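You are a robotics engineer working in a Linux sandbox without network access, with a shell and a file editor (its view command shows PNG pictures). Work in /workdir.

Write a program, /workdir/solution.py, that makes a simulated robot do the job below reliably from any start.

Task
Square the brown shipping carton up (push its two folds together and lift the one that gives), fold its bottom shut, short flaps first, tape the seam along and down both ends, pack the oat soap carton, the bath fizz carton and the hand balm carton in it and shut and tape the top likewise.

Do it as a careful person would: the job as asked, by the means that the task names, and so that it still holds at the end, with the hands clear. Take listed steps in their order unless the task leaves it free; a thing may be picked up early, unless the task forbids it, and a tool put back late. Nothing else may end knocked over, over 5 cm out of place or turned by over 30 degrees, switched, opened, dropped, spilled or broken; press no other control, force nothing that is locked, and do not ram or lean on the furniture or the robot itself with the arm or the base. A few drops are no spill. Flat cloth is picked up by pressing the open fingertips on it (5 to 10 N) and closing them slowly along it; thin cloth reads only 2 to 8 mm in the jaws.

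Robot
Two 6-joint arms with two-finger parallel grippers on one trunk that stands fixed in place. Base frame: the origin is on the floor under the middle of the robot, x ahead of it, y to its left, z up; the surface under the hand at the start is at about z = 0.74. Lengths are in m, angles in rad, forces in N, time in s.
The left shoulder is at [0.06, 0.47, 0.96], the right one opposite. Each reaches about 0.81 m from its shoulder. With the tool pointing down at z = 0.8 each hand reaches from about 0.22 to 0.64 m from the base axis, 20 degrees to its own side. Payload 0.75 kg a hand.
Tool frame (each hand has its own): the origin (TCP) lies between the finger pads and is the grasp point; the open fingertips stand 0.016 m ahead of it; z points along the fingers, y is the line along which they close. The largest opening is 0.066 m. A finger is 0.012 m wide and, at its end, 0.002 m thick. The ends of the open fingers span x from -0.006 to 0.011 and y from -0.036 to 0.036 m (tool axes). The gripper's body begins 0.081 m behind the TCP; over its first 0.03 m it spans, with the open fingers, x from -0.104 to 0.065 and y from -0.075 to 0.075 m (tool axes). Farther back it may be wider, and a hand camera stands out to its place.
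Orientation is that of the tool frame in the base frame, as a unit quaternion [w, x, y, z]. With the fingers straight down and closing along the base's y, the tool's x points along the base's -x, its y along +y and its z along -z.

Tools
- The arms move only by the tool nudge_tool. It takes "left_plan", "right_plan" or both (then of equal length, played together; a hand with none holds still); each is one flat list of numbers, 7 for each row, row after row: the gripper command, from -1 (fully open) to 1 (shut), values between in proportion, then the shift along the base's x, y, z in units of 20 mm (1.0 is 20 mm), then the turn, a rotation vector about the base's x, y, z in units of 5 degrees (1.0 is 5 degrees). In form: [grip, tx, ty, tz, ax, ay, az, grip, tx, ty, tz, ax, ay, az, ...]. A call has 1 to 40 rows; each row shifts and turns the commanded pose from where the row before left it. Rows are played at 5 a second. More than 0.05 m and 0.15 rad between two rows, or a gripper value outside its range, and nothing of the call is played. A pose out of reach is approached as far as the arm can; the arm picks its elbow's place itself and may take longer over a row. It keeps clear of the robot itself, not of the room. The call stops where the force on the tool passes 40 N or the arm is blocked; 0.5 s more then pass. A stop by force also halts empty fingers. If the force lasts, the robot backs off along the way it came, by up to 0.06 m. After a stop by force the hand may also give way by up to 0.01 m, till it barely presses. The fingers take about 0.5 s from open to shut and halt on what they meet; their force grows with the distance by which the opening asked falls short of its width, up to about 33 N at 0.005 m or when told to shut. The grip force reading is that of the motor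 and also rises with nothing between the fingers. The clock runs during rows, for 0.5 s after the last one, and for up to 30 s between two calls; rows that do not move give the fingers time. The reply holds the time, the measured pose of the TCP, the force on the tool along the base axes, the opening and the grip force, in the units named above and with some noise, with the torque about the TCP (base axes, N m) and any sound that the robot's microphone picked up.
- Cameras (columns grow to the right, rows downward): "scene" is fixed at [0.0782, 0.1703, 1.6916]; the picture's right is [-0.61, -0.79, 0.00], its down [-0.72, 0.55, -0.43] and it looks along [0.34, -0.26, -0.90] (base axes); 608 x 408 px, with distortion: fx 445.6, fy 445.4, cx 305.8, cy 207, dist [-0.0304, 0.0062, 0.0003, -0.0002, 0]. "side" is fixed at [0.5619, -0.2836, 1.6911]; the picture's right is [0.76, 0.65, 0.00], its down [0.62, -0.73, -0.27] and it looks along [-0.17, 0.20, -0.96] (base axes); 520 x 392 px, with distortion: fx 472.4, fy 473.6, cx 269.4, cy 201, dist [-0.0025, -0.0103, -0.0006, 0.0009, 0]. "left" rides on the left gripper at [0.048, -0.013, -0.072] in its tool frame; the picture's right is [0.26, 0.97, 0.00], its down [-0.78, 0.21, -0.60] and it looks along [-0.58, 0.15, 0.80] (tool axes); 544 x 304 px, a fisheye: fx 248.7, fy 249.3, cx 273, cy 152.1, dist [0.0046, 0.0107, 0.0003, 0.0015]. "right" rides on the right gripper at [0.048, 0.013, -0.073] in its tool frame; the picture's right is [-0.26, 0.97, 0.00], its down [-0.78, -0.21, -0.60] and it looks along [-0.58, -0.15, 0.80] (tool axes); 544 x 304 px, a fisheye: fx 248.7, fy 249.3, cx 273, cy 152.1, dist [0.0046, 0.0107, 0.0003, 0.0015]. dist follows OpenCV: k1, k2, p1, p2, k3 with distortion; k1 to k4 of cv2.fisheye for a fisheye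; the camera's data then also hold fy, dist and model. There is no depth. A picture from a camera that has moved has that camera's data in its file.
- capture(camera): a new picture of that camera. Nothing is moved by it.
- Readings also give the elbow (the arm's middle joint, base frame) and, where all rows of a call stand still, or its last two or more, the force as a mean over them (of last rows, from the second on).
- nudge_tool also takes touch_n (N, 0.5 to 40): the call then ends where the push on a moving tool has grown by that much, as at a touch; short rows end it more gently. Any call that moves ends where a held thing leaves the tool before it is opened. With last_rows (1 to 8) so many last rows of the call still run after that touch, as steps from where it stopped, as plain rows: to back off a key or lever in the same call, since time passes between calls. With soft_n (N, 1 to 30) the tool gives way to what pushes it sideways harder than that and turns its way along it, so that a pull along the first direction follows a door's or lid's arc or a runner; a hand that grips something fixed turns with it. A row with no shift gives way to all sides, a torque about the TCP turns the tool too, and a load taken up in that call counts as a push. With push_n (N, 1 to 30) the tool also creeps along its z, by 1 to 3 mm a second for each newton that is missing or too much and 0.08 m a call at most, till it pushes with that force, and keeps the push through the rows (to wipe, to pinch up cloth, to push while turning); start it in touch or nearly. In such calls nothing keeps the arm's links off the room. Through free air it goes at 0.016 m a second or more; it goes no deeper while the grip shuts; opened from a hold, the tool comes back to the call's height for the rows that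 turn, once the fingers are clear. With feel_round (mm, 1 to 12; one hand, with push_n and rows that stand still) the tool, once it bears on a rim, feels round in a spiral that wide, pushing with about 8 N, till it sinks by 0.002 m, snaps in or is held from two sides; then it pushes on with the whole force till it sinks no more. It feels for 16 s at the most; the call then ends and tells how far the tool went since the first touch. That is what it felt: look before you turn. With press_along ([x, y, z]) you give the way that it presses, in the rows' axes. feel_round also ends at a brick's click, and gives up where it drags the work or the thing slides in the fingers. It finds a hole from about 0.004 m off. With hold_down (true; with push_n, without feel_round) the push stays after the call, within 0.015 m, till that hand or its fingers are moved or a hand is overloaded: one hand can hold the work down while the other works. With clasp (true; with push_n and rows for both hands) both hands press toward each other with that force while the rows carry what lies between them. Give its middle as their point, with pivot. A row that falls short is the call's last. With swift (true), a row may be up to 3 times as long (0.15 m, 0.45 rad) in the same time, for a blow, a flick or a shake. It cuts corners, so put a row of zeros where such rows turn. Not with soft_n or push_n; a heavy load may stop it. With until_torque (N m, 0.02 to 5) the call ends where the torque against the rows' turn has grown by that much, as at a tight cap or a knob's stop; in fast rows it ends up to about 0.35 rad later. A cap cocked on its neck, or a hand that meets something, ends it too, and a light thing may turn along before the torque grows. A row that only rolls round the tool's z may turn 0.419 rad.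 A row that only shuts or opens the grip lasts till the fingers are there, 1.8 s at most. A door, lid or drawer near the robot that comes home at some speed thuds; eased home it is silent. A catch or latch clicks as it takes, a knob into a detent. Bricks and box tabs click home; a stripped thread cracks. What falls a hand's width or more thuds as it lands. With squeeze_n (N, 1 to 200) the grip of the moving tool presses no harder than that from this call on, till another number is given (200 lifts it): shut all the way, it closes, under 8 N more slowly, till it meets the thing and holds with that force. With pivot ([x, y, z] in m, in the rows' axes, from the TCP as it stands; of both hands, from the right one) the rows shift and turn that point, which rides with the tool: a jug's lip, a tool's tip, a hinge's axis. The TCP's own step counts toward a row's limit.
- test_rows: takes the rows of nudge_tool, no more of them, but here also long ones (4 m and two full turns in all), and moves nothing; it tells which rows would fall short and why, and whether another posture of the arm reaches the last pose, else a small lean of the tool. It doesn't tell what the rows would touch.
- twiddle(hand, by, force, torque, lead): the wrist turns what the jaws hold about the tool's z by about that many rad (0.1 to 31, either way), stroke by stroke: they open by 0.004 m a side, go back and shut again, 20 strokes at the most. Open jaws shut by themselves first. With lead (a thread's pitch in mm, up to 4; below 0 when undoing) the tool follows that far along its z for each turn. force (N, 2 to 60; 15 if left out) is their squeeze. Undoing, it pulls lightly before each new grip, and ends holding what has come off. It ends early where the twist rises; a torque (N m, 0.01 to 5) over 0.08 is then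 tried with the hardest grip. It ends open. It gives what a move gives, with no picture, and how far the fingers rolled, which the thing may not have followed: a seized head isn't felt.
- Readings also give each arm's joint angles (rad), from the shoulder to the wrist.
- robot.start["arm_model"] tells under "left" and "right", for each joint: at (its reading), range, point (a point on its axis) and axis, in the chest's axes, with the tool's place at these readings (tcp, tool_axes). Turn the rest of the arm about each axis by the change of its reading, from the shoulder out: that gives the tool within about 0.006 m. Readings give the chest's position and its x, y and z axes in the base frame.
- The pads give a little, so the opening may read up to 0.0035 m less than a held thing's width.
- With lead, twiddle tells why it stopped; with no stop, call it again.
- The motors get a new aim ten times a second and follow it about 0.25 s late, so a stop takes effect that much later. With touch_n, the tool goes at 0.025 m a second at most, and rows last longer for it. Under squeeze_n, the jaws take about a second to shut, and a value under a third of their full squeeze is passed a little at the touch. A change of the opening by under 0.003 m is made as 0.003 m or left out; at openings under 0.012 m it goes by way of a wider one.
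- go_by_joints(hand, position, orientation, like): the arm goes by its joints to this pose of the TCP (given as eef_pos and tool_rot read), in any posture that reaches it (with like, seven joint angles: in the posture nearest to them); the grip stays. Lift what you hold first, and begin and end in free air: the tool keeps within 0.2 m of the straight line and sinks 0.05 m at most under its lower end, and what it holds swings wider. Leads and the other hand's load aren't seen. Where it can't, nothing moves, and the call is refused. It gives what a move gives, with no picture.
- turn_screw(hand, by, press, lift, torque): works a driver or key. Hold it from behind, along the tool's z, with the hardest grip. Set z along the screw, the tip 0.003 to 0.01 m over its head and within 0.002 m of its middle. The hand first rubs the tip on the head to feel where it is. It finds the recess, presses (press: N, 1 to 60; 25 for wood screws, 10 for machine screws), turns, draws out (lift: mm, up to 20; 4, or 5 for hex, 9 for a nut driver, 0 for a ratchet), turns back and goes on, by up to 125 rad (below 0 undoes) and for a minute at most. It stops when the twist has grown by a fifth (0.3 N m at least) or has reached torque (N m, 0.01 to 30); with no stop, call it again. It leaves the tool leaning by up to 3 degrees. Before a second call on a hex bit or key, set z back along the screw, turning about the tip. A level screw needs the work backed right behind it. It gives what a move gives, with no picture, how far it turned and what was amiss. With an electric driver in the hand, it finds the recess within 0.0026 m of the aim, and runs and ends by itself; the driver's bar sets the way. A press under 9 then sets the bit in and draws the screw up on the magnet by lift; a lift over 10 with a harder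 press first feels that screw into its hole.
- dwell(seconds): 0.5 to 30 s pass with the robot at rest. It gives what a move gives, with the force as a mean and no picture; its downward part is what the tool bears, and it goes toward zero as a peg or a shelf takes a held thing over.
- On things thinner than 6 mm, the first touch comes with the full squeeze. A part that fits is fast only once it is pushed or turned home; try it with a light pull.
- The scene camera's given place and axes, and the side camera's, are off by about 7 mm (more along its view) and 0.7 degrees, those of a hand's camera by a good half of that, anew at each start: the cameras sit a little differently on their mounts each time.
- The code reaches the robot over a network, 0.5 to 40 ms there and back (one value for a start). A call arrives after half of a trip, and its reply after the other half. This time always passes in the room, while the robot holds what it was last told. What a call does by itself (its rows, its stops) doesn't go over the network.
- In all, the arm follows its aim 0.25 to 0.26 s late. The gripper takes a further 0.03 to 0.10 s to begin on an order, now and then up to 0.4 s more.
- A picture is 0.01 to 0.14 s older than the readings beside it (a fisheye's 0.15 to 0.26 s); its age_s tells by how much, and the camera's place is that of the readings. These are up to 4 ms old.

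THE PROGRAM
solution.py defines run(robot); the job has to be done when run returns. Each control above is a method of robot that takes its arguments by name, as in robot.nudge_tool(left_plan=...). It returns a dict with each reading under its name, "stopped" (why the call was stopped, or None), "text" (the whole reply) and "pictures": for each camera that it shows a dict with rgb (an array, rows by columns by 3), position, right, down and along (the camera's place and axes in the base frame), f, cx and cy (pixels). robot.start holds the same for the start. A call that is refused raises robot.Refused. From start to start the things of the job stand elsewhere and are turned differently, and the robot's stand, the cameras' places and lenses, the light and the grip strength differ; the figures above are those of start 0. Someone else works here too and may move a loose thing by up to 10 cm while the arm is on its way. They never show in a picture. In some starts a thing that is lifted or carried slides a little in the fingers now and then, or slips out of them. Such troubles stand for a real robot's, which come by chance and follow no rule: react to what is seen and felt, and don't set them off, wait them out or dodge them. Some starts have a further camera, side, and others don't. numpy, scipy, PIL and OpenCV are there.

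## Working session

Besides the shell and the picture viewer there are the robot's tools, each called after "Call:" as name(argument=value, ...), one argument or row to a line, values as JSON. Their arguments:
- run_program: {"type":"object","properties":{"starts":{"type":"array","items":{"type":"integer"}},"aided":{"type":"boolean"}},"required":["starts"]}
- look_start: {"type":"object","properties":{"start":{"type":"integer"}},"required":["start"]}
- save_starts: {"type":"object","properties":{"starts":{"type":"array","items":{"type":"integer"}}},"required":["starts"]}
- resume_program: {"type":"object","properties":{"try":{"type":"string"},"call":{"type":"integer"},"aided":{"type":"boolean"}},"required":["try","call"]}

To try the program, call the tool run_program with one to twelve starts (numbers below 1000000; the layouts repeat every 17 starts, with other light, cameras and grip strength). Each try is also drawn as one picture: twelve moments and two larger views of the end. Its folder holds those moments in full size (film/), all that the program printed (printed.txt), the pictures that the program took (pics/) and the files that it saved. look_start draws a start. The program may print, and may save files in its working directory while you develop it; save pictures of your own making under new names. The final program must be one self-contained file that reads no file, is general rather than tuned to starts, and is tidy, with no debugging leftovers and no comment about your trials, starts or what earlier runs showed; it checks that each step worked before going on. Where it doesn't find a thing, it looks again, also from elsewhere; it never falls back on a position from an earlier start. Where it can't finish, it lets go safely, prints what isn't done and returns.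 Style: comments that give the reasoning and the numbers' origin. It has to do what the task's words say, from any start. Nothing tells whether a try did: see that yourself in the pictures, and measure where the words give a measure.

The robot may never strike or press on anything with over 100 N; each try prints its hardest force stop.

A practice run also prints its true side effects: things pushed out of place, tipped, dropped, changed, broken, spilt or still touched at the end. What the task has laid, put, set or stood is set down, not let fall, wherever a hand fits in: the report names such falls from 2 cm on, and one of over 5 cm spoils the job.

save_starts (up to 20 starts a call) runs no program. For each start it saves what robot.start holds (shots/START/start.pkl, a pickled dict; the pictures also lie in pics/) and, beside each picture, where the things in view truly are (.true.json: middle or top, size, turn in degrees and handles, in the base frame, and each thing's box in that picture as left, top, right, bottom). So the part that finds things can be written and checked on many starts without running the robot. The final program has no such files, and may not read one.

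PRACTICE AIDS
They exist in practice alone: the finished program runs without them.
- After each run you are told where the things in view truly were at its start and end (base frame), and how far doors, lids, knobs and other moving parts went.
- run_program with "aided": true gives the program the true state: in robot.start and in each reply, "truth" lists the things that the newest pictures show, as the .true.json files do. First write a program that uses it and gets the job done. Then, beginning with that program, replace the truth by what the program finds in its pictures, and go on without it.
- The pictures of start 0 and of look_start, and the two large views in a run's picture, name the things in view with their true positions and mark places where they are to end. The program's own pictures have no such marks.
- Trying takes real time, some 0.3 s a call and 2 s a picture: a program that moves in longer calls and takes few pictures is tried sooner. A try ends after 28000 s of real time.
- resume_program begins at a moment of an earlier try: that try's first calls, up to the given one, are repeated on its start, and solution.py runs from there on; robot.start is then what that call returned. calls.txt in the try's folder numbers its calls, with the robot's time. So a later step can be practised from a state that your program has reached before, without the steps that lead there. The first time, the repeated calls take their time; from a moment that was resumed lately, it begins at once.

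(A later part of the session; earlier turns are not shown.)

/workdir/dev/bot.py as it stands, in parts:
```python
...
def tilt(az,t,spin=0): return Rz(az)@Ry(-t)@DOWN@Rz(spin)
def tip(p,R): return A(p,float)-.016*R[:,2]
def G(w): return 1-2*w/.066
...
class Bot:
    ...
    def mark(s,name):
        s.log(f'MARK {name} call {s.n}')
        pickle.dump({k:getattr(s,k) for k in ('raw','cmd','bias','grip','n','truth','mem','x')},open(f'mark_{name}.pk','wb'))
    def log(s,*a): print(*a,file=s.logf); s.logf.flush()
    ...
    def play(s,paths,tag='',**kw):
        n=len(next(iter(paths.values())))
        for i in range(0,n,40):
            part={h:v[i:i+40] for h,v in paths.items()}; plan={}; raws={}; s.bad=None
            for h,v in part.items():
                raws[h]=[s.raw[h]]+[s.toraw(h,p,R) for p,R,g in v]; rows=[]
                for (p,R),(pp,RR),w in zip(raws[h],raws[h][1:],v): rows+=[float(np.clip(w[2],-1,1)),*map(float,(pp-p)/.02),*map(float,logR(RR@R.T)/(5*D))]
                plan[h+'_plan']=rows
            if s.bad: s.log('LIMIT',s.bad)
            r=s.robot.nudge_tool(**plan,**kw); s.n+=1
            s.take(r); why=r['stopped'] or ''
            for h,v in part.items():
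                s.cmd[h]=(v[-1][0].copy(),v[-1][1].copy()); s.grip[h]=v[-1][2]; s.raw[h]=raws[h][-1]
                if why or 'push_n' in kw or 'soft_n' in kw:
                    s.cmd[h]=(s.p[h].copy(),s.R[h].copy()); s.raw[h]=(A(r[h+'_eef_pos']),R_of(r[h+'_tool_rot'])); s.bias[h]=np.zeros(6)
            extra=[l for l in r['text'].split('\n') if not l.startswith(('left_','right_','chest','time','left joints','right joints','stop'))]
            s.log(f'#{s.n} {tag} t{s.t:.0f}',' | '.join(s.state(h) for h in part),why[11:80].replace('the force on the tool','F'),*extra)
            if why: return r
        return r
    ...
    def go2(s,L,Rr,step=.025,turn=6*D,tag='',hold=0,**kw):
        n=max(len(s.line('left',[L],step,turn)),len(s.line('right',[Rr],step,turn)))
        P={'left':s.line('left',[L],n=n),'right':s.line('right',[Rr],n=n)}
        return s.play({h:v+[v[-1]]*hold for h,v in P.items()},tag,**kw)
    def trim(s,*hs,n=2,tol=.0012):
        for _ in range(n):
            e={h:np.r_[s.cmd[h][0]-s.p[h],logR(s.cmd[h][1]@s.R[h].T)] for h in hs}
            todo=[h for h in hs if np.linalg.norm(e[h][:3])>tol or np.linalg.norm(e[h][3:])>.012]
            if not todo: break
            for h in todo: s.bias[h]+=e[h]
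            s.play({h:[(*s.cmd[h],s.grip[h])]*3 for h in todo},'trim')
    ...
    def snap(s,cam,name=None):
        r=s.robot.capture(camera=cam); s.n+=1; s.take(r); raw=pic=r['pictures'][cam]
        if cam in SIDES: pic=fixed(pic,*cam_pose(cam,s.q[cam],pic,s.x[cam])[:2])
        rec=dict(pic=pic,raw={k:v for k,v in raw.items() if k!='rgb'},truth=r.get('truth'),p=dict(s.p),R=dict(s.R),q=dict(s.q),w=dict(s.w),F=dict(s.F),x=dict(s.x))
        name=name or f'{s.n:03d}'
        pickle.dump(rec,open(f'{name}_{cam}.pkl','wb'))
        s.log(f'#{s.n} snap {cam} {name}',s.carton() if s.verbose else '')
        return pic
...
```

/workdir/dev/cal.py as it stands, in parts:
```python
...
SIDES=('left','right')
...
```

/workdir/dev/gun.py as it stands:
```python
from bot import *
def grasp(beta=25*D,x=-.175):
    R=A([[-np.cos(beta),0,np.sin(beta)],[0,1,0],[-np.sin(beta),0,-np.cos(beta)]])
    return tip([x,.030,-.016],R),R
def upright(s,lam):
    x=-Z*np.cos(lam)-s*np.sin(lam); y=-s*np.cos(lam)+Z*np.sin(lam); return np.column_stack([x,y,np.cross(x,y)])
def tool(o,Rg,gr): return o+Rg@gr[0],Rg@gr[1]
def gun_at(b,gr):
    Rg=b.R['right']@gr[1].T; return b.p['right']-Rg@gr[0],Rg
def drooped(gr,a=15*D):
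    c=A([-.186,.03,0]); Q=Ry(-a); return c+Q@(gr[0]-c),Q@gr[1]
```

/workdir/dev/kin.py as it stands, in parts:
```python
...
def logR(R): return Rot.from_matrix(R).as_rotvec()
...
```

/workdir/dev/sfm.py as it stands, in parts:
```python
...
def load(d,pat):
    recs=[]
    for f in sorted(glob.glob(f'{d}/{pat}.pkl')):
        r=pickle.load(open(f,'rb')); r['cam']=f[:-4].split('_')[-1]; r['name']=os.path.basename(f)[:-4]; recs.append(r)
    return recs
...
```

Call:
resume_program(
  try="016_start8",
  call=30,
  aided=true,
)

```text
start 8: the program crashed; ended at 83 s after 17 calls; force stops 0; side effects: ct gun is still touched; picture: runs/017_start8/film.png
truly, at the start (base frame, m): brown shipping carton middle [0.401, -0.083, 0.742], turned -76.0 degrees; oat soap carton middle [0.41, 0.243, 0.764], turned -52.0 degrees; brown shipping carton inside top [0.358, -0.094, 0.818], turned -76.0 degrees; bath fizz carton middle [0.484, 0.281, 0.768], turned -52.0 degrees; hand balm carton middle [0.545, 0.334, 0.765], turned -52.0 degrees; green work board middle [0.48, 0.284, 0.744], turned -52.0 degrees; brown shipping carton left bottom flap middle [0.31, -0.069, 0.748], turned to 0.0 degrees (shut 90.0, open 0.0); brown shipping carton front bottom flap middle [0.315, -0.104, 0.742], turned to 0.0 degrees (shut 90.0, open 0.0); brown shipping carton left wall middle [0.392, -0.049, 0.748], turned to 2.0 degrees (shut 90.0, open 0.0); brown shipping carton left top flap middle [0.475, -0.028, 0.748], turned to 0.0 degrees (shut 90.0, open 0.0); brown shipping carton back bottom flap middle [0.351, -0.25, 0.751], turned to 0.0 degrees (shut 90.0, open 0.0); brown shipping carton front top flap middle [0.487, -0.062, 0.742], turned to 0.0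 degrees (shut 90.0, open 0.0); brown shipping carton back wall middle [0.437, -0.228, 0.751], turned to 178.0 degrees (shut 90.0, open 0.0); brown shipping carton right bottom flap middle [0.363, -0.283, 0.744], turned to -0.0 degrees (shut 90.0, open 0.0); brown shipping carton right wall middle [0.446, -0.263, 0.744], turned to 2.0 degrees (shut 90.0, open 0.0); brown shipping carton back top flap middle [0.523, -0.207, 0.751], turned to 0.0 degrees (shut 90.0, open 0.0)
truly, at the end (base frame, m): oat soap carton middle [0.41, 0.243, 0.764], turned -52.0 degrees; brown shipping carton inside top [0.359, -0.094, 0.818], turned -76.0 degrees; bath fizz carton middle [0.484, 0.281, 0.768], turned -52.0 degrees; hand balm carton middle [0.545, 0.334, 0.765], turned -52.0 degrees; brown shipping carton left wall middle [0.394, -0.05, 0.748], turned to 2.0 degrees (shut 90.0, open 0.0); red tape gun middle [0.61, -0.285, 0.895], turned 165.0 degrees; brown shipping carton left bottom flap middle [0.311, -0.07, 0.748], turned to 0.0 degrees (shut 90.0, open 0.0); brown shipping carton front bottom flap middle [0.316, -0.105, 0.742], turned to 0.0 degrees (shut 90.0, open 0.0); brown shipping carton left top flap middle [0.476, -0.03, 0.748], turned to 0.0 degrees (shut 90.0, open 0.0); brown shipping carton front top flap middle [0.488, -0.063, 0.742], turned to 0.0 degrees (shut 90.0, open 0.0); brown shipping carton back wall middle [0.437, -0.23, 0.751], turned to 178.0 degrees (shut 90.0, open 0.0); brown shipping carton back bottom flap middle [0.351, -0.251, 0.751], turned to 0.0 degrees (shut 90.0, open 0.0); brown shipping carton back top flap middle [0.524, -0.209, 0.751], turned to 0.4 degrees (shut 90.0, open 0.0); brown shipping carton right wall middle [0.446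, -0.264, 0.744], turned to 2.0 degrees (shut 90.0, open 0.0); brown shipping carton right top flap middle [0.528, -0.244, 0.744], turned to -0.0 degrees (shut 90.0, open 0.0); carton leaflet middle [0.764, -0.165, 0.873], turned -88.0 degrees
truly, parts that move: brown shipping carton left bottom flap turns from 90 (shut) to 0 (open) degrees: 0 at the start, 0 to 0 on the way, 0 at the end; brown shipping carton front bottom flap turns from 90 (shut) to 0 (open) degrees: 0 at the start, 0 to 0 on the way, 0 at the end; brown shipping carton left wall turns from 90 (shut) to 0 (open) degrees: 2 at the start, 2 to 2 on the way, 2 at the end; brown shipping carton left top flap turns from 90 (shut) to 0 (open) degrees: 0 at the start, 0 to 0 on the way, 0 at the end; brown shipping carton back bottom flap turns from 90 (shut) to 0 (open) degrees: 0 at the start, 0 to 0 on the way, 0 at the end; brown shipping carton front top flap turns from 90 (shut) to 0 (open) degrees: 0 at the start, 0 to 0 on the way, 0 at the end; brown shipping carton back wall turns from 90 (shut) to 0 (open) degrees: 178 at the start, 178 to 178 on the way, 178 at the end; brown shipping carton right bottom flap turns from 90 (shut) to 0 (open) degrees: -0 at the start, -0 to -0 on the way, -0 at the end
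Traceback (most recent call last):
  File "solution.py", line 14, in run
    b.go('right',*tool(a+.03*Z,Rg,gr),step=.015,turn=4*D,hold=2); b.trim('right')
                                                                  ~~~~~~^^^^^^^^^
  File "/workdir/dev/bot.py", line 83, in trim
    s.play({h:[(*s.cmd[h],s.grip[h])]*3 for h in todo},'trim')
    ~~~~~~^^^^^^^^^^^^^^^^^^^^^^^^^^^^^^^^^^^^^^^^^^^^^^^^^^^^
  File "/workdir/dev/bot.py", line 53, in play
    r=s.robot.nudge_tool(**plan,**kw); s.n+=1
Refused: row 1 steps farther than a row can; nothing moved
```

```bash
cd /workdir; W=150 ./lg | grep -v trim; python mont.py last '*' 4 1.3 190,120,430,370
```

```text
#31  t51 r[0.506 -0.233 0.970] e[-4 -2 -20][-0 3 -1] F[0 0 -6] w22 
#32  t53 r[0.455 -0.239 0.969] e[1 -3 -11][-1 2 -0] F[3 1 -5] w22 
#34  t58 r[0.453 -0.234 0.950] e[0 0 0][0 0 0] F[1 0 2] w22 row 18 (right hand): F changed by as much as was 
#35  t60 r[0.455 -0.234 0.950] e[1 -0 6][0 -0 -1] F[0 -0 3] w22 
  nose [ 0.4787 -0.2365  0.7671] err c [-7.871  -0.8163 -1.5744] h [-7.4094  0.7729 -1.6241] 91 ['red tape gun']
#36  t64 r[0.391 -0.216 0.950] e[5 -0 6][-0 -1 -0] F[3 -0 3] w22 
#37 snap scene c0 
  nose [ 0.4171 -0.2196  0.7677] err c [-7.5027 -0.9902 -2.2268] h [-6.9431  1.2459 -2.6793] 90 ['red tape gun']
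#38  t66 r[0.384 -0.218 0.971] e[-2 -2 -13][-1 2 -1] F[0 0 -6] w22 
#39  t69 r[0.369 -0.214 0.948] e[1 -2 2][1 1 -1] F[0 0 -2] w22 
#41  t73 r[0.367 -0.210 0.911] e[0 0 0][0 0 0] F[1 1 -0] w22 row 15 (right hand): F changed by as much as was 
#42  t75 r[0.368 -0.210 0.911] e[1 -1 4][1 0 -0] F[1 1 0] w22 
  nose [ 0.4784 -0.2386  0.767 ] err c [-5.8355 -0.9609 -2.2684] h [-5.2668  0.6888 -3.0378] 89 ['red tape gun']
LIMIT ('right', np.float64(0.398), array([ 0.78, -0.01,  2.65, -3.06,  0.62, -1.04]))
#43  t77 r[0.353 -0.207 0.910] e[53 -16 3][0 -0 -0] F[2 1 -0] w22  right hand out of reach, approached as far as the arm can: row 6 (row 6: joint 4 at
#44 snap scene c1 
  nose [ 0.4637 -0.2363  0.7666] err c [-5.7062 -1.0172 -1.4947] h [-4.9811  1.2262 -2.8637] 89 ['red tape gun']
#45  t78 r[0.345 -0.212 0.935] e[46 -21 -13][0 4 -1] F[-0 0 -7] w22 
#46  t83 r[0.620 -0.281 0.940] e[49 -14 -8][-0 2 -2] F[-6 -0 -4] w22 
```

View /workdir/v/m.png

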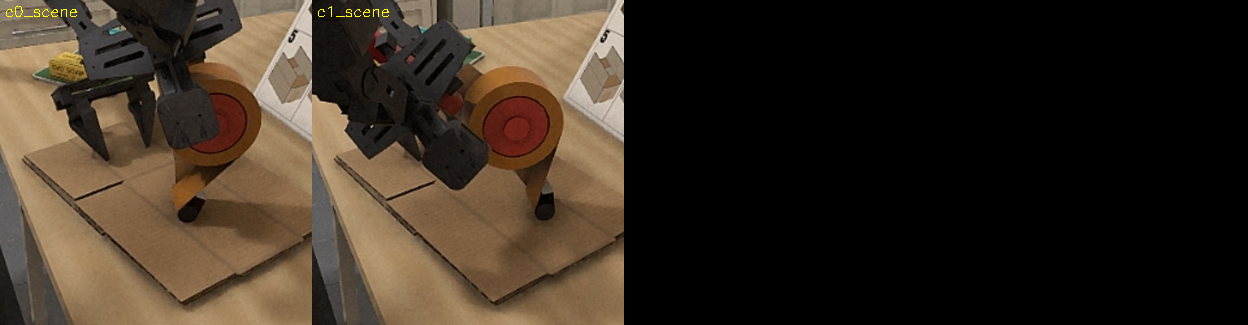

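```bash
cd /workdir
python - <<'E'
s=open('/workdir/dev/bot.py').read()
s=s.replace("if why or 'push_n' in kw or 'soft_n' in kw:","if why or 'push_n' in kw or 'soft_n' in kw or h+' hand out of reach' in r['text']:")
open('/workdir/dev/bot.py','w').write(s)
E
cat > solution.py <<'E'
import sys; sys.path.insert(0,'/workdir/dev')
from gun import *
def run(robot):
    b=Bot(robot,np.load('/workdir/dev/calT8.npy'))
    yaw=-76*D; o=A([.407,-.079,.74]); Rc=Rz(yaw); eu,ev=Rc[:,0],Rc[:,1]
    P=lambda u,v,z:o+Rc@A([u,v,z])
    RL=tilt(yaw,78*D); RR=tilt(yaw+np.pi,78*D); g=G(.056)
    L=lambda d:(tip(P(-.1135-d,-.01,.11),RL),RL,g); Rr=lambda d:(tip(P(.1135+d,-.01,.11),RR),RR,g)
    b.go2(L(.04),Rr(.04),hold=2); b.trim('left','right')
    b.go2(L(.004),Rr(.004),step=.008,hold=2); b.trim('left','right'); b.snap('scene','a')
    b.go2(L(-.010),Rr(-.010),step=.004,hold=2); b.snap('scene','b')
    c=P(0,0,.0785); held={h:(Rc.T@(b.cmd[h][0]-c),Rc.T@b.cmd[h][1]) for h in SIDES}
    def carry(way,**kw):
        path={h:[] for h in SIDES}
        for (c0,R0),(c1,R1) in zip(way,way[1:]):
            v=logR(R1@R0.T); n=int(max(np.linalg.norm(c1-c0)/.012,np.linalg.norm(v)/(4*D)))+1
            for k in range(1,n+1):
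                cc,RR_=c0+(c1-c0)*k/n,rv(v*k/n)@R0
                for h in SIDES: path[h].append((cc+RR_@held[h][0],RR_@held[h][1],g))
        b.play({h:v+[v[-1]]*2 for h,v in path.items()},**kw)
    up=c+.09*Z; Re=Rz(-70*D)@Rx(-90*D); e=A([.39,-.12,.74+.1255])
    carry([(c,Rc),(up,Rc)]); b.snap('scene','c')
    carry([(up,Rc),(e+.035*Z,Re)]); b.snap('scene','d'); b.trim('left','right') if 0 else 0
    carry([(e+.035*Z,Re),(e,Re)]); b.snap('scene','e')
    eu=Re[:,0]
    b.go2((b.cmd['left'][0]-.05*eu,None),(b.cmd['right'][0]+.05*eu,None),step=.006,hold=2); b.snap('scene','f'); b.snap('side','f')
    for k in b.truth:
        if k.startswith('C'): b.log(k,{a:v for a,v in b.truth[k].items() if a in('centre','pivot','now')})
    b.mark('stood')
E
cat > st <<'E'
#!/bin/bash
# compact log: drop the gun state
W=${W:-170} /workdir/lg | sed 's/ gun\[.*//' | grep -v ' trim '
E
chmod +x st
```

```text
(no output)
```

Call:
resume_program(
  try="012_start8",
  call=50,
  aided=true,
)

```text
start 8: the program ran to its end; ended at 97 s after 18 calls; force stops 1, the hardest at 41 N; side effects: none; picture: runs/018_start8/film.png
truly, at the start (base frame, m): brown shipping carton middle [0.401, -0.083, 0.742], turned -76.0 degrees; oat soap carton middle [0.41, 0.243, 0.764], turned -52.0 degrees; brown shipping carton inside top [0.358, -0.094, 0.818], turned -76.0 degrees; bath fizz carton middle [0.484, 0.281, 0.768], turned -52.0 degrees; hand balm carton middle [0.545, 0.334, 0.765], turned -52.0 degrees; green work board middle [0.48, 0.284, 0.744], turned -52.0 degrees; brown shipping carton left bottom flap middle [0.31, -0.069, 0.748], turned to 0.0 degrees (shut 90.0, open 0.0); brown shipping carton front bottom flap middle [0.315, -0.104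, 0.742], turned to 0.0 degrees (shut 90.0, open 0.0); brown shipping carton left wall middle [0.392, -0.049, 0.748], turned to 2.0 degrees (shut 90.0, open 0.0); brown shipping carton left top flap middle [0.475, -0.028, 0.748], turned to 0.0 degrees (shut 90.0, open 0.0); brown shipping carton back bottom flap middle [0.351, -0.25, 0.751], turned to 0.0 degrees (shut 90.0, open 0.0); brown shipping carton front top flap middle [0.487, -0.062, 0.742], turned to 0.0 degrees (shut 90.0, open 0.0); brown shipping carton back wall middle [0.437, -0.228, 0.751], turned to 178.0 degrees (shut 90.0, open 0.0); brown shipping carton right bottom flap middle [0.363, -0.283, 0.744], turned to -0.0 degrees (shut 90.0, open 0.0); brown shipping carton right wall middle [0.446, -0.263, 0.744], turned to 2.0 degrees (shut 90.0, open 0.0); brown shipping carton back top flap middle [0.523, -0.207, 0.751], turned to 0.0 degrees (shut 90.0, open 0.0)
truly, at the end (base frame, m): brown shipping carton middle [0.248, -0.173, 0.866], turned -67.0 degrees; oat soap carton middle [0.41, 0.243, 0.764], turned -52.0 degrees; brown shipping carton inside top [0.319, -0.143, 0.911], turned -67.0 degrees; bath fizz carton middle [0.484, 0.281, 0.768], turned -52.0 degrees; hand balm carton middle [0.545, 0.334, 0.765], turned -52.0 degrees; brown shipping carton right wall middle [0.364, -0.249, 0.866], turned to 87.3 degrees (shut 90.0, open 0.0); brown shipping carton left wall middle [0.276, -0.043, 0.866], turned to 87.3 degrees (shut 90.0, open 0.0); brown shipping carton right bottom flap middle [0.364, -0.249, 0.951], turned to -0.0 degrees (shut 90.0, open 0.0); brown shipping carton right top flap middle [0.364, -0.249, 0.782], turned to -0.0 degrees (shut 90.0, open 0.0); brown shipping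 carton left bottom flap middle [0.276, -0.043, 0.951], turned to 0.0 degrees (shut 90.0, open 0.0); brown shipping carton left top flap middle [0.276, -0.043, 0.782], turned to 0.0 degrees (shut 90.0, open 0.0); brown shipping carton back wall middle [0.392, -0.119, 0.866], turned to 92.7 degrees (shut 90.0, open 0.0); brown shipping carton back bottom flap middle [0.392, -0.119, 0.955], turned to 0.1 degrees (shut 90.0, open 0.0); brown shipping carton back top flap middle [0.392, -0.119, 0.778], turned to 1.2 degrees (shut 90.0, open 0.0); red tape gun middle [0.464, -0.5, 0.769], turned 25.0 degrees; brown shipping carton front bottom flap middle [0.249, -0.173, 0.955], turned to 0.7 degrees (shut 90.0, open 0.0)
truly, parts that move: brown shipping carton left bottom flap turns from 90 (shut) to 0 (open) degrees: 0 at the start, 0 to 0 on the way, 0 at the end; brown shipping carton front bottom flap turns from 90 (shut) to 0 (open) degrees: 0 at the start, 0 to 0.8 on the way, 0.7 at the end; brown shipping carton left wall turns from 90 (shut) to 0 (open) degrees: 2 at the start, 2 to 135 on the way, 87.3 at the end; brown shipping carton left top flap turns from 90 (shut) to 0 (open) degrees: 0 at the start, 0 to 0 on the way, 0 at the end; brown shipping carton back bottom flap turns from 90 (shut) to 0 (open) degrees: 0 at the start, 0 to 0.1 on the way, 0.1 at the end; brown shipping carton front top flap turns from 90 (shut) to 0 (open) degrees: 0 at the start, 0 to 0.5 on the way, 0.5 at the end; brown shipping carton back wall turns from 90 (shut) to 0 (open) degrees: 178 at the start, 45 to 178 on the way, 92.7 at the end; brown shipping carton right bottom flap turns from 90 (shut) to 0 (open) degrees: -0 at the start, -0 to -0 on the way, -0 at the end
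```

```bash
cd /workdir; ./st; python mont.py last '*' 4 .5
```

```text
#1  t77 l[0.353 0.084 0.853] e[-3 1 0][0 1 -1] F[-2 1 1] w56 | r[0.437 -0.248 0.852] e[-2 -2 -1][-0 0 0] F[-3 0 1] w56 
#4  t81 l[0.365 0.048 0.854] e[-0 1 0][0 -1 0] F[-2 2 1] w56 | r[0.432 -0.210 0.852] e[2 0 -1][0 -0 0] F[1 0 -0] w56 
#7 snap scene a C[0.407, -0.079, 0.742] y-76 t0 bB0 bT0 bW91 fB1 lB0 lT0 lW89 rB-0 rT-0 rW89
#8  t85 l[0.373 0.040 0.853] e[4 6 -0][-0 -0 1] F[-5 10 5] w56 | r[0.433 -0.211 0.849] e[7 -14 -4][0 1 -2] F[3 -9 -0] w56 
#9 snap scene b C[0.411, -0.074, 0.742] y-76 t0 bB0 bT0 bW93 fB1 lB0 lT0 lW87 rB-0 rT-0 rW87
#10  t88 l[0.376 0.039 0.928] e[7 5 -15][1 0 1] F[-0 5 -3] w56 | r[0.438 -0.212 0.937] e[11 -15 -6][-1 1 -3] F[4 -6 -2] w56 
#11 snap scene c C[0.37, -0.079, 0.815] y-76 t23 bB0 bT0 bW100 fB1 fT0 lB0 lT0 lW80 rB-0 rT-0 rW80
#12  t93 l[0.390 0.011 0.907] e[8 7 -4][0 -1 2] F[-4 8 1] w56 | r[0.471 -0.234 0.911] e[8 -14 0][-1 -0 -3] F[-2 -7 0] w56 
#13 snap scene d C[0.313, -0.147, 0.94] y-71 t112 bB0 bT0 bW91 fB1 fT0 lB0 lT0 lW89 rB-0 rT-0 rW89
#14  t95 l[0.390 0.009 0.877] e[8 6 1][-0 -0 2] F[-3 7 5] w56 | r[0.472 -0.235 0.882] e[8 -15 6][-0 -0 -3] F[-1 -5 3] w56 
#15 snap scene e C[0.313, -0.148, 0.912] y-71 t111 bB0 bT5 bW91 fB1 fT0 lB0 lT0 lW89 rB-0 rT-0 rW89
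#16  t97 l[0.366 0.048 0.866] e[1 -3 -9][0 0 1] F[2 -2 -3] w56 | r[0.479 -0.264 0.878] e[-1 3 3][-0 0 -1] F[-4 -0 1] w56 
#17 snap scene f C[0.248, -0.173, 0.866] y-67 t90 bB0 bT1 bW93 fB1 lB0 lT0 lW87 rB-0 rT-0 rW87
#18 snap side f C[0.248, -0.173, 0.866] y-67 t90 bB0 bT1 bW93 fB1 lB0 lT0 lW87 rB-0 rT-0 rW87
C {'centre': [0.248, -0.173, 0.866]}
C right wall {'centre': [0.364, -0.249, 0.866], 'pivot': [0.293, -0.274, 0.866], 'now': 87.3}
C right bottom flap {'centre': [0.364, -0.249, 0.951], 'pivot': [0.364, -0.249, 0.913], 'now': -0.0}
C right top flap {'centre': [0.364, -0.249, 0.782], 'pivot': [0.364, -0.249, 0.82], 'now': -0.0}
C back wall {'centre': [0.392, -0.119, 0.866], 'pivot': [0.434, -0.221, 0.866], 'now': 92.7}
C left wall {'centre': [0.276, -0.043, 0.866], 'pivot': [0.347, -0.019, 0.866], 'now': 87.3}
C back bottom flap {'centre': [0.392, -0.119, 0.955], 'pivot': [0.392, -0.119, 0.917], 'now': 0.1}
C left bottom flap {'centre': [0.276, -0.043, 0.951], 'pivot': [0.276, -0.043, 0.913], 'now': 0.0}
C back top flap {'centre': [0.392, -0.119, 0.778], 'pivot': [0.392, -0.119, 0.816], 'now': 1.2}
C left top flap {'centre': [0.276, -0.043, 0.782], 'pivot': [0.276, -0.043, 0.82], 'now': 0.0}
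C front bottom flap {'centre': [0.249, -0.173, 0.955], 'pivot': [0.248, -0.173, 0.917], 'now': 0.7}
C inside {}
C front top flap {'centre': [0.283, -0.159, 0.829], 'pivot': [0.296, -0.154, 0.865], 'now': 0.5}
MARK stood call 18
```

View /workdir/v/m.png

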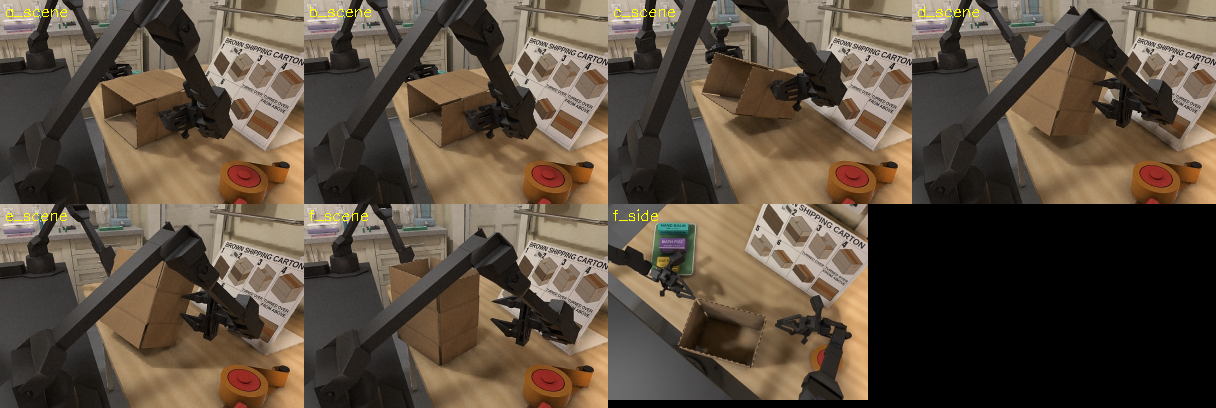

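```bash
cd /workdir
cat > solution.py <<'E'
import sys; sys.path.insert(0,'/workdir/dev')
from gun import *
def run(robot):
    b=Bot(robot,None,'/workdir/runs/018_start8/mark_stood.pk')
    yaw=-67*D; o=A([.320,-.146,.913]); Rc=Rz(yaw)
    P=lambda u,v,z:o+Rc@A([u,v,z])
    R={'left':tilt(yaw,25*D,-90*D),'right':tilt(yaw+np.pi,25*D,90*D)}; sg={'left':-1,'right':1}
    def at(h,phi,r=.05,t=.0055):
        f=phi*D; return (tip(P(sg[h]*(.11-r*np.sin(f)+t*np.cos(f)),0,r*np.cos(f)+t*np.sin(f)),R[h]),R[h],1)
    both=lambda *a,**k:(at('left',*a,**k),at('right',*a,**k))
    b.go2(*both(0,t=.04),hold=1); b.go2(*both(0,t=.012),hold=2); b.trim('left','right'); b.snap('side','a')
    def sweep(a,c):
        b.play({h:[at(h,f) for f in np.linspace(a,c,int(abs(c-a)/5)+1)]+[at(h,c)]*2 for h in SIDES}); b.snap('side',f'a{c}')
    sweep(0,45); sweep(45,90); sweep(90,105); sweep(105,120); b.snap('scene','b'); b.mark('f120'); sweep(120,135); sweep(135,145)
    sweep(145,80); sweep(80,30); b.go2(*both(0,t=.04),hold=1); b.snap('side','c'); b.mark('short')
E
```

```text
(no output)
```

Call:
resume_program(
  try="018_start8",
  call=18,
  aided=true,
)

```text
start 8: the program crashed; ended at 32 s after 3 calls; force stops 0; side effects: none; picture: runs/019_start8/film.png
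truly, at the start (base frame, m): brown shipping carton middle [0.401, -0.083, 0.742], turned -76.0 degrees; oat soap carton middle [0.41, 0.243, 0.764], turned -52.0 degrees; brown shipping carton inside top [0.358, -0.094, 0.818], turned -76.0 degrees; bath fizz carton middle [0.484, 0.281, 0.768], turned -52.0 degrees; hand balm carton middle [0.545, 0.334, 0.765], turned -52.0 degrees; green work board middle [0.48, 0.284, 0.744], turned -52.0 degrees; brown shipping carton left bottom flap middle [0.31, -0.069, 0.748], turned to 0.0 degrees (shut 90.0, open 0.0); brown shipping carton front bottom flap middle [0.315, -0.104, 0.742], turned to 0.0 degrees (shut 90.0, open 0.0); brown shipping carton left wall middle [0.392, -0.049, 0.748], turned to 2.0 degrees (shut 90.0, open 0.0); brown shipping carton left top flap middle [0.475, -0.028, 0.748], turned to 0.0 degrees (shut 90.0, open 0.0); brown shipping carton back bottom flap middle [0.351, -0.25, 0.751], turned to 0.0 degrees (shut 90.0, open 0.0); brown shipping carton front top flap middle [0.487, -0.062, 0.742], turned to 0.0 degrees (shut 90.0, open 0.0); brown shipping carton back wall middle [0.437, -0.228, 0.751], turned to 178.0 degrees (shut 90.0, open 0.0); brown shipping carton right bottom flap middle [0.363, -0.283, 0.744], turned to -0.0 degrees (shut 90.0, open 0.0); brown shipping carton right wall middle [0.446, -0.263, 0.744], turned to 2.0 degrees (shut 90.0, open 0.0); brown shipping carton back top flap middle [0.523, -0.207, 0.751], turned to 0.0 degrees (shut 90.0, open 0.0)
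truly, at the end (base frame, m): brown shipping carton middle [0.346, -0.082, 0.742], turned -79.0 degrees; oat soap carton middle [0.41, 0.243, 0.764], turned -52.0 degrees; brown shipping carton inside top [0.302, -0.091, 0.818], turned -79.0 degrees; bath fizz carton middle [0.484, 0.281, 0.768], turned -52.0 degrees; hand balm carton middle [0.545, 0.334, 0.765], turned -52.0 degrees; brown shipping carton back bottom flap middle [0.288, -0.246, 0.751], turned to -0.1 degrees (shut 90.0, open 0.0); brown shipping carton right bottom flap middle [0.299, -0.28, 0.745], turned to 0.3 degrees (shut 90.0, open 0.0); brown shipping carton back wall middle [0.375, -0.229, 0.751], turned to 178.0 degrees (shut 90.0, open 0.0); brown shipping carton right wall middle [0.382, -0.264, 0.744], turned to 2.0 degrees (shut 90.0, open 0.0); brown shipping carton right top flap middle [0.465, -0.247, 0.745], turned to 0.4 degrees (shut 90.0, open 0.0); brown shipping carton back top flap middle [0.462, -0.212, 0.751], turned to -0.4 degrees (shut 90.0, open 0.0); brown shipping carton left bottom flap middle [0.256, -0.064, 0.748], turned to -0.1 degrees (shut 90.0, open 0.0); brown shipping carton front bottom flap middle [0.259, -0.099, 0.742], turned to 0.4 degrees (shut 90.0, open 0.0); brown shipping carton left wall middle [0.339, -0.048, 0.748], turned to 2.0 degrees (shut 90.0, open 0.0); brown shipping carton front top flap middle [0.433, -0.065, 0.742], turned to 0.6 degrees (shut 90.0, open 0.0); brown shipping carton left top flap middle [0.423, -0.031, 0.749], turned to -1.2 degrees (shut 90.0, open 0.0)
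truly, parts that move: brown shipping carton left bottom flap turns from 90 (shut) to 0 (open) degrees: 0 at the start, -0.1 to 0 on the way, -0.1 at the end; brown shipping carton front bottom flap turns from 90 (shut) to 0 (open) degrees: 0 at the start, 0 to 0.4 on the way, 0.4 at the end; brown shipping carton left wall turns from 90 (shut) to 0 (open) degrees: 2 at the start, 2 to 2 on the way, 2 at the end; brown shipping carton left top flap turns from 90 (shut) to 0 (open) degrees: 0 at the start, -1.2 to 0 on the way, -1.2 at the end; brown shipping carton back bottom flap turns from 90 (shut) to 0 (open) degrees: 0 at the start, -0.1 to 0 on the way, -0.1 at the end; brown shipping carton front top flap turns from 90 (shut) to 0 (open) degrees: 0 at the start, 0 to 0.6 on the way, 0.6 at the end; brown shipping carton back wall turns from 90 (shut) to 0 (open) degrees: 178 at the start, 178 to 178 on the way, 178 at the end; brown shipping carton right bottom flap turns from 90 (shut) to 0 (open) degrees: -0 at the start, -0 to 0.3 on the way, 0.3 at the end
Traceback (most recent call last):
  File "solution.py", line 11, in run
    b.go2(*both(0,t=.04),hold=1); b.go2(*both(0,t=.012),hold=2); b.trim('left','right'); b.snap('side','a')
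                                                                 ~~~~~~^^^^^^^^^^^^^^^^
  File "/workdir/dev/bot.py", line 83, in trim
    s.play({h:[(*s.cmd[h],s.grip[h])]*3 for h in todo},'trim')
    ~~~~~~^^^^^^^^^^^^^^^^^^^^^^^^^^^^^^^^^^^^^^^^^^^^^^^^^^^^
  File "/workdir/dev/bot.py", line 53, in play
    r=s.robot.nudge_tool(**plan,**kw); s.n+=1
Refused: row 1 steps farther than a row can; nothing moved
```

```bash
cd /workdir; ./st; python mont.py last '*' 5 .45
```

```text
#19  t30 l[0.274 -0.018 0.870] e[0 0 0][0 0 0] F[-1 4 1] w0 | r[0.347 -0.289 0.866] e[-34 1 -111][-56 -34 -16] F[-1 0 1] w0  left hand out of reach, approached as far as 
#20  t32 l[0.268 -0.028 0.954] e[-2 -0 -23][2 1 0] F[2 -4 0] w0 | r[0.335 -0.268 0.865] e[-35 -3 -112][-57 -34 -15] F[-1 -2 1] w0 Traceback (most recent call last):
  File "/workdir/mont.py", line 17, in <module>
    H=max(i.shape[0] for i in ims);W=max(i.shape[1] for i in ims)
ValueError: max() iterable argument is empty
```

View /workdir/v/m.png

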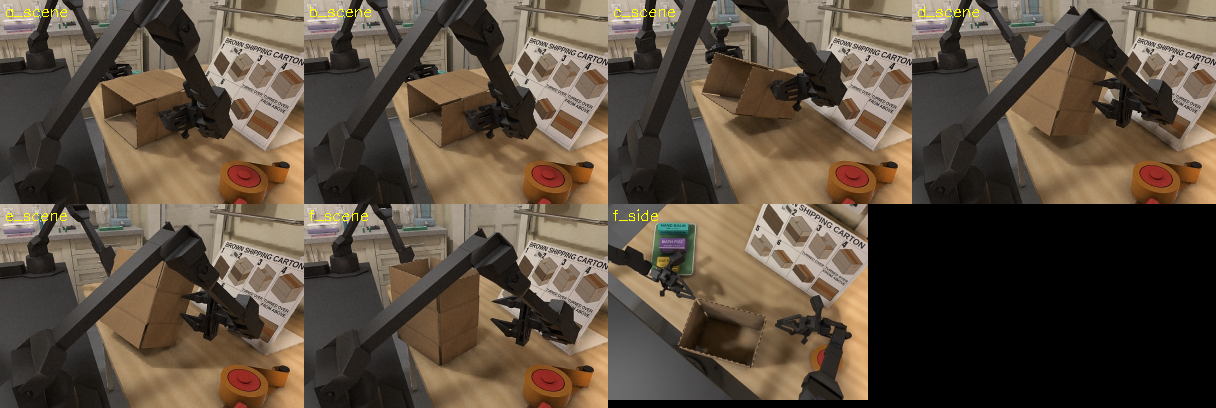

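```bash
cd /workdir; echo ------; cat solution.py; echo ------; ls runs; tail -25 runs/018_start8/calls.txt | cut -c1-200
```

```text
------
import sys; sys.path.insert(0,'/workdir/dev')
from gun import *
def run(robot):
    b=Bot(robot,None,'/workdir/runs/018_start8/mark_stood.pk')
    yaw=-67*D; o=A([.320,-.146,.913]); Rc=Rz(yaw)
    P=lambda u,v,z:o+Rc@A([u,v,z])
    R={'left':tilt(yaw,25*D,-90*D),'right':tilt(yaw+np.pi,25*D,90*D)}; sg={'left':-1,'right':1}
    def at(h,phi,r=.05,t=.0055):
        f=phi*D; return (tip(P(sg[h]*(.11-r*np.sin(f)+t*np.cos(f)),0,r*np.cos(f)+t*np.sin(f)),R[h]),R[h],1)
    both=lambda *a,**k:(at('left',*a,**k),at('right',*a,**k))
    b.go2(*both(0,t=.04),hold=1); b.go2(*both(0,t=.012),hold=2); b.trim('left','right'); b.snap('side','a')
    def sweep(a,c):
        b.play({h:[at(h,f) for f in np.linspace(a,c,int(abs(c-a)/5)+1)]+[at(h,c)]*2 for h in SIDES}); b.snap('side',f'a{c}')
    sweep(0,45); sweep(45,90); sweep(90,105); sweep(105,120); b.snap('scene','b'); b.mark('f120'); sweep(120,135); sweep(135,145)
    sweep(145,80); sweep(80,30); b.go2(*both(0,t=.04),hold=1); b.snap('side','c'); b.mark('short')
------
002_start0
003_start0
004_start8
005_start8
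006_start8
007_start8
008_start8
009_start8
010_start8
011_start8
012_start8
013_start8
014_start8
015_start8
016_start8
017_start8
018_start8
019_start8
44 52.8 s capture
45 56.1 s nudge_tool
46 56.1 s capture
47 61.9 s nudge_tool
48 61.9 s capture
49 72.4 s dwell
50 72.4 s capture
51 76.8 s nudge_tool
52 77.9 s nudge_tool
53 79.0 s nudge_tool
54 81.0 s nudge_tool
55 82.1 s nudge_tool
56 83.2 s nudge_tool
57 83.2 s capture
58 85.0 s nudge_tool
59 85.0 s capture
60 87.5 s nudge_tool
61 87.5 s capture
62 93.1 s nudge_tool
63 93.1 s capture
64 94.7 s nudge_tool
65 94.7 s capture
66 97.4 s nudge_tool
67 97.4 s capture
68 97.5 s capture
```

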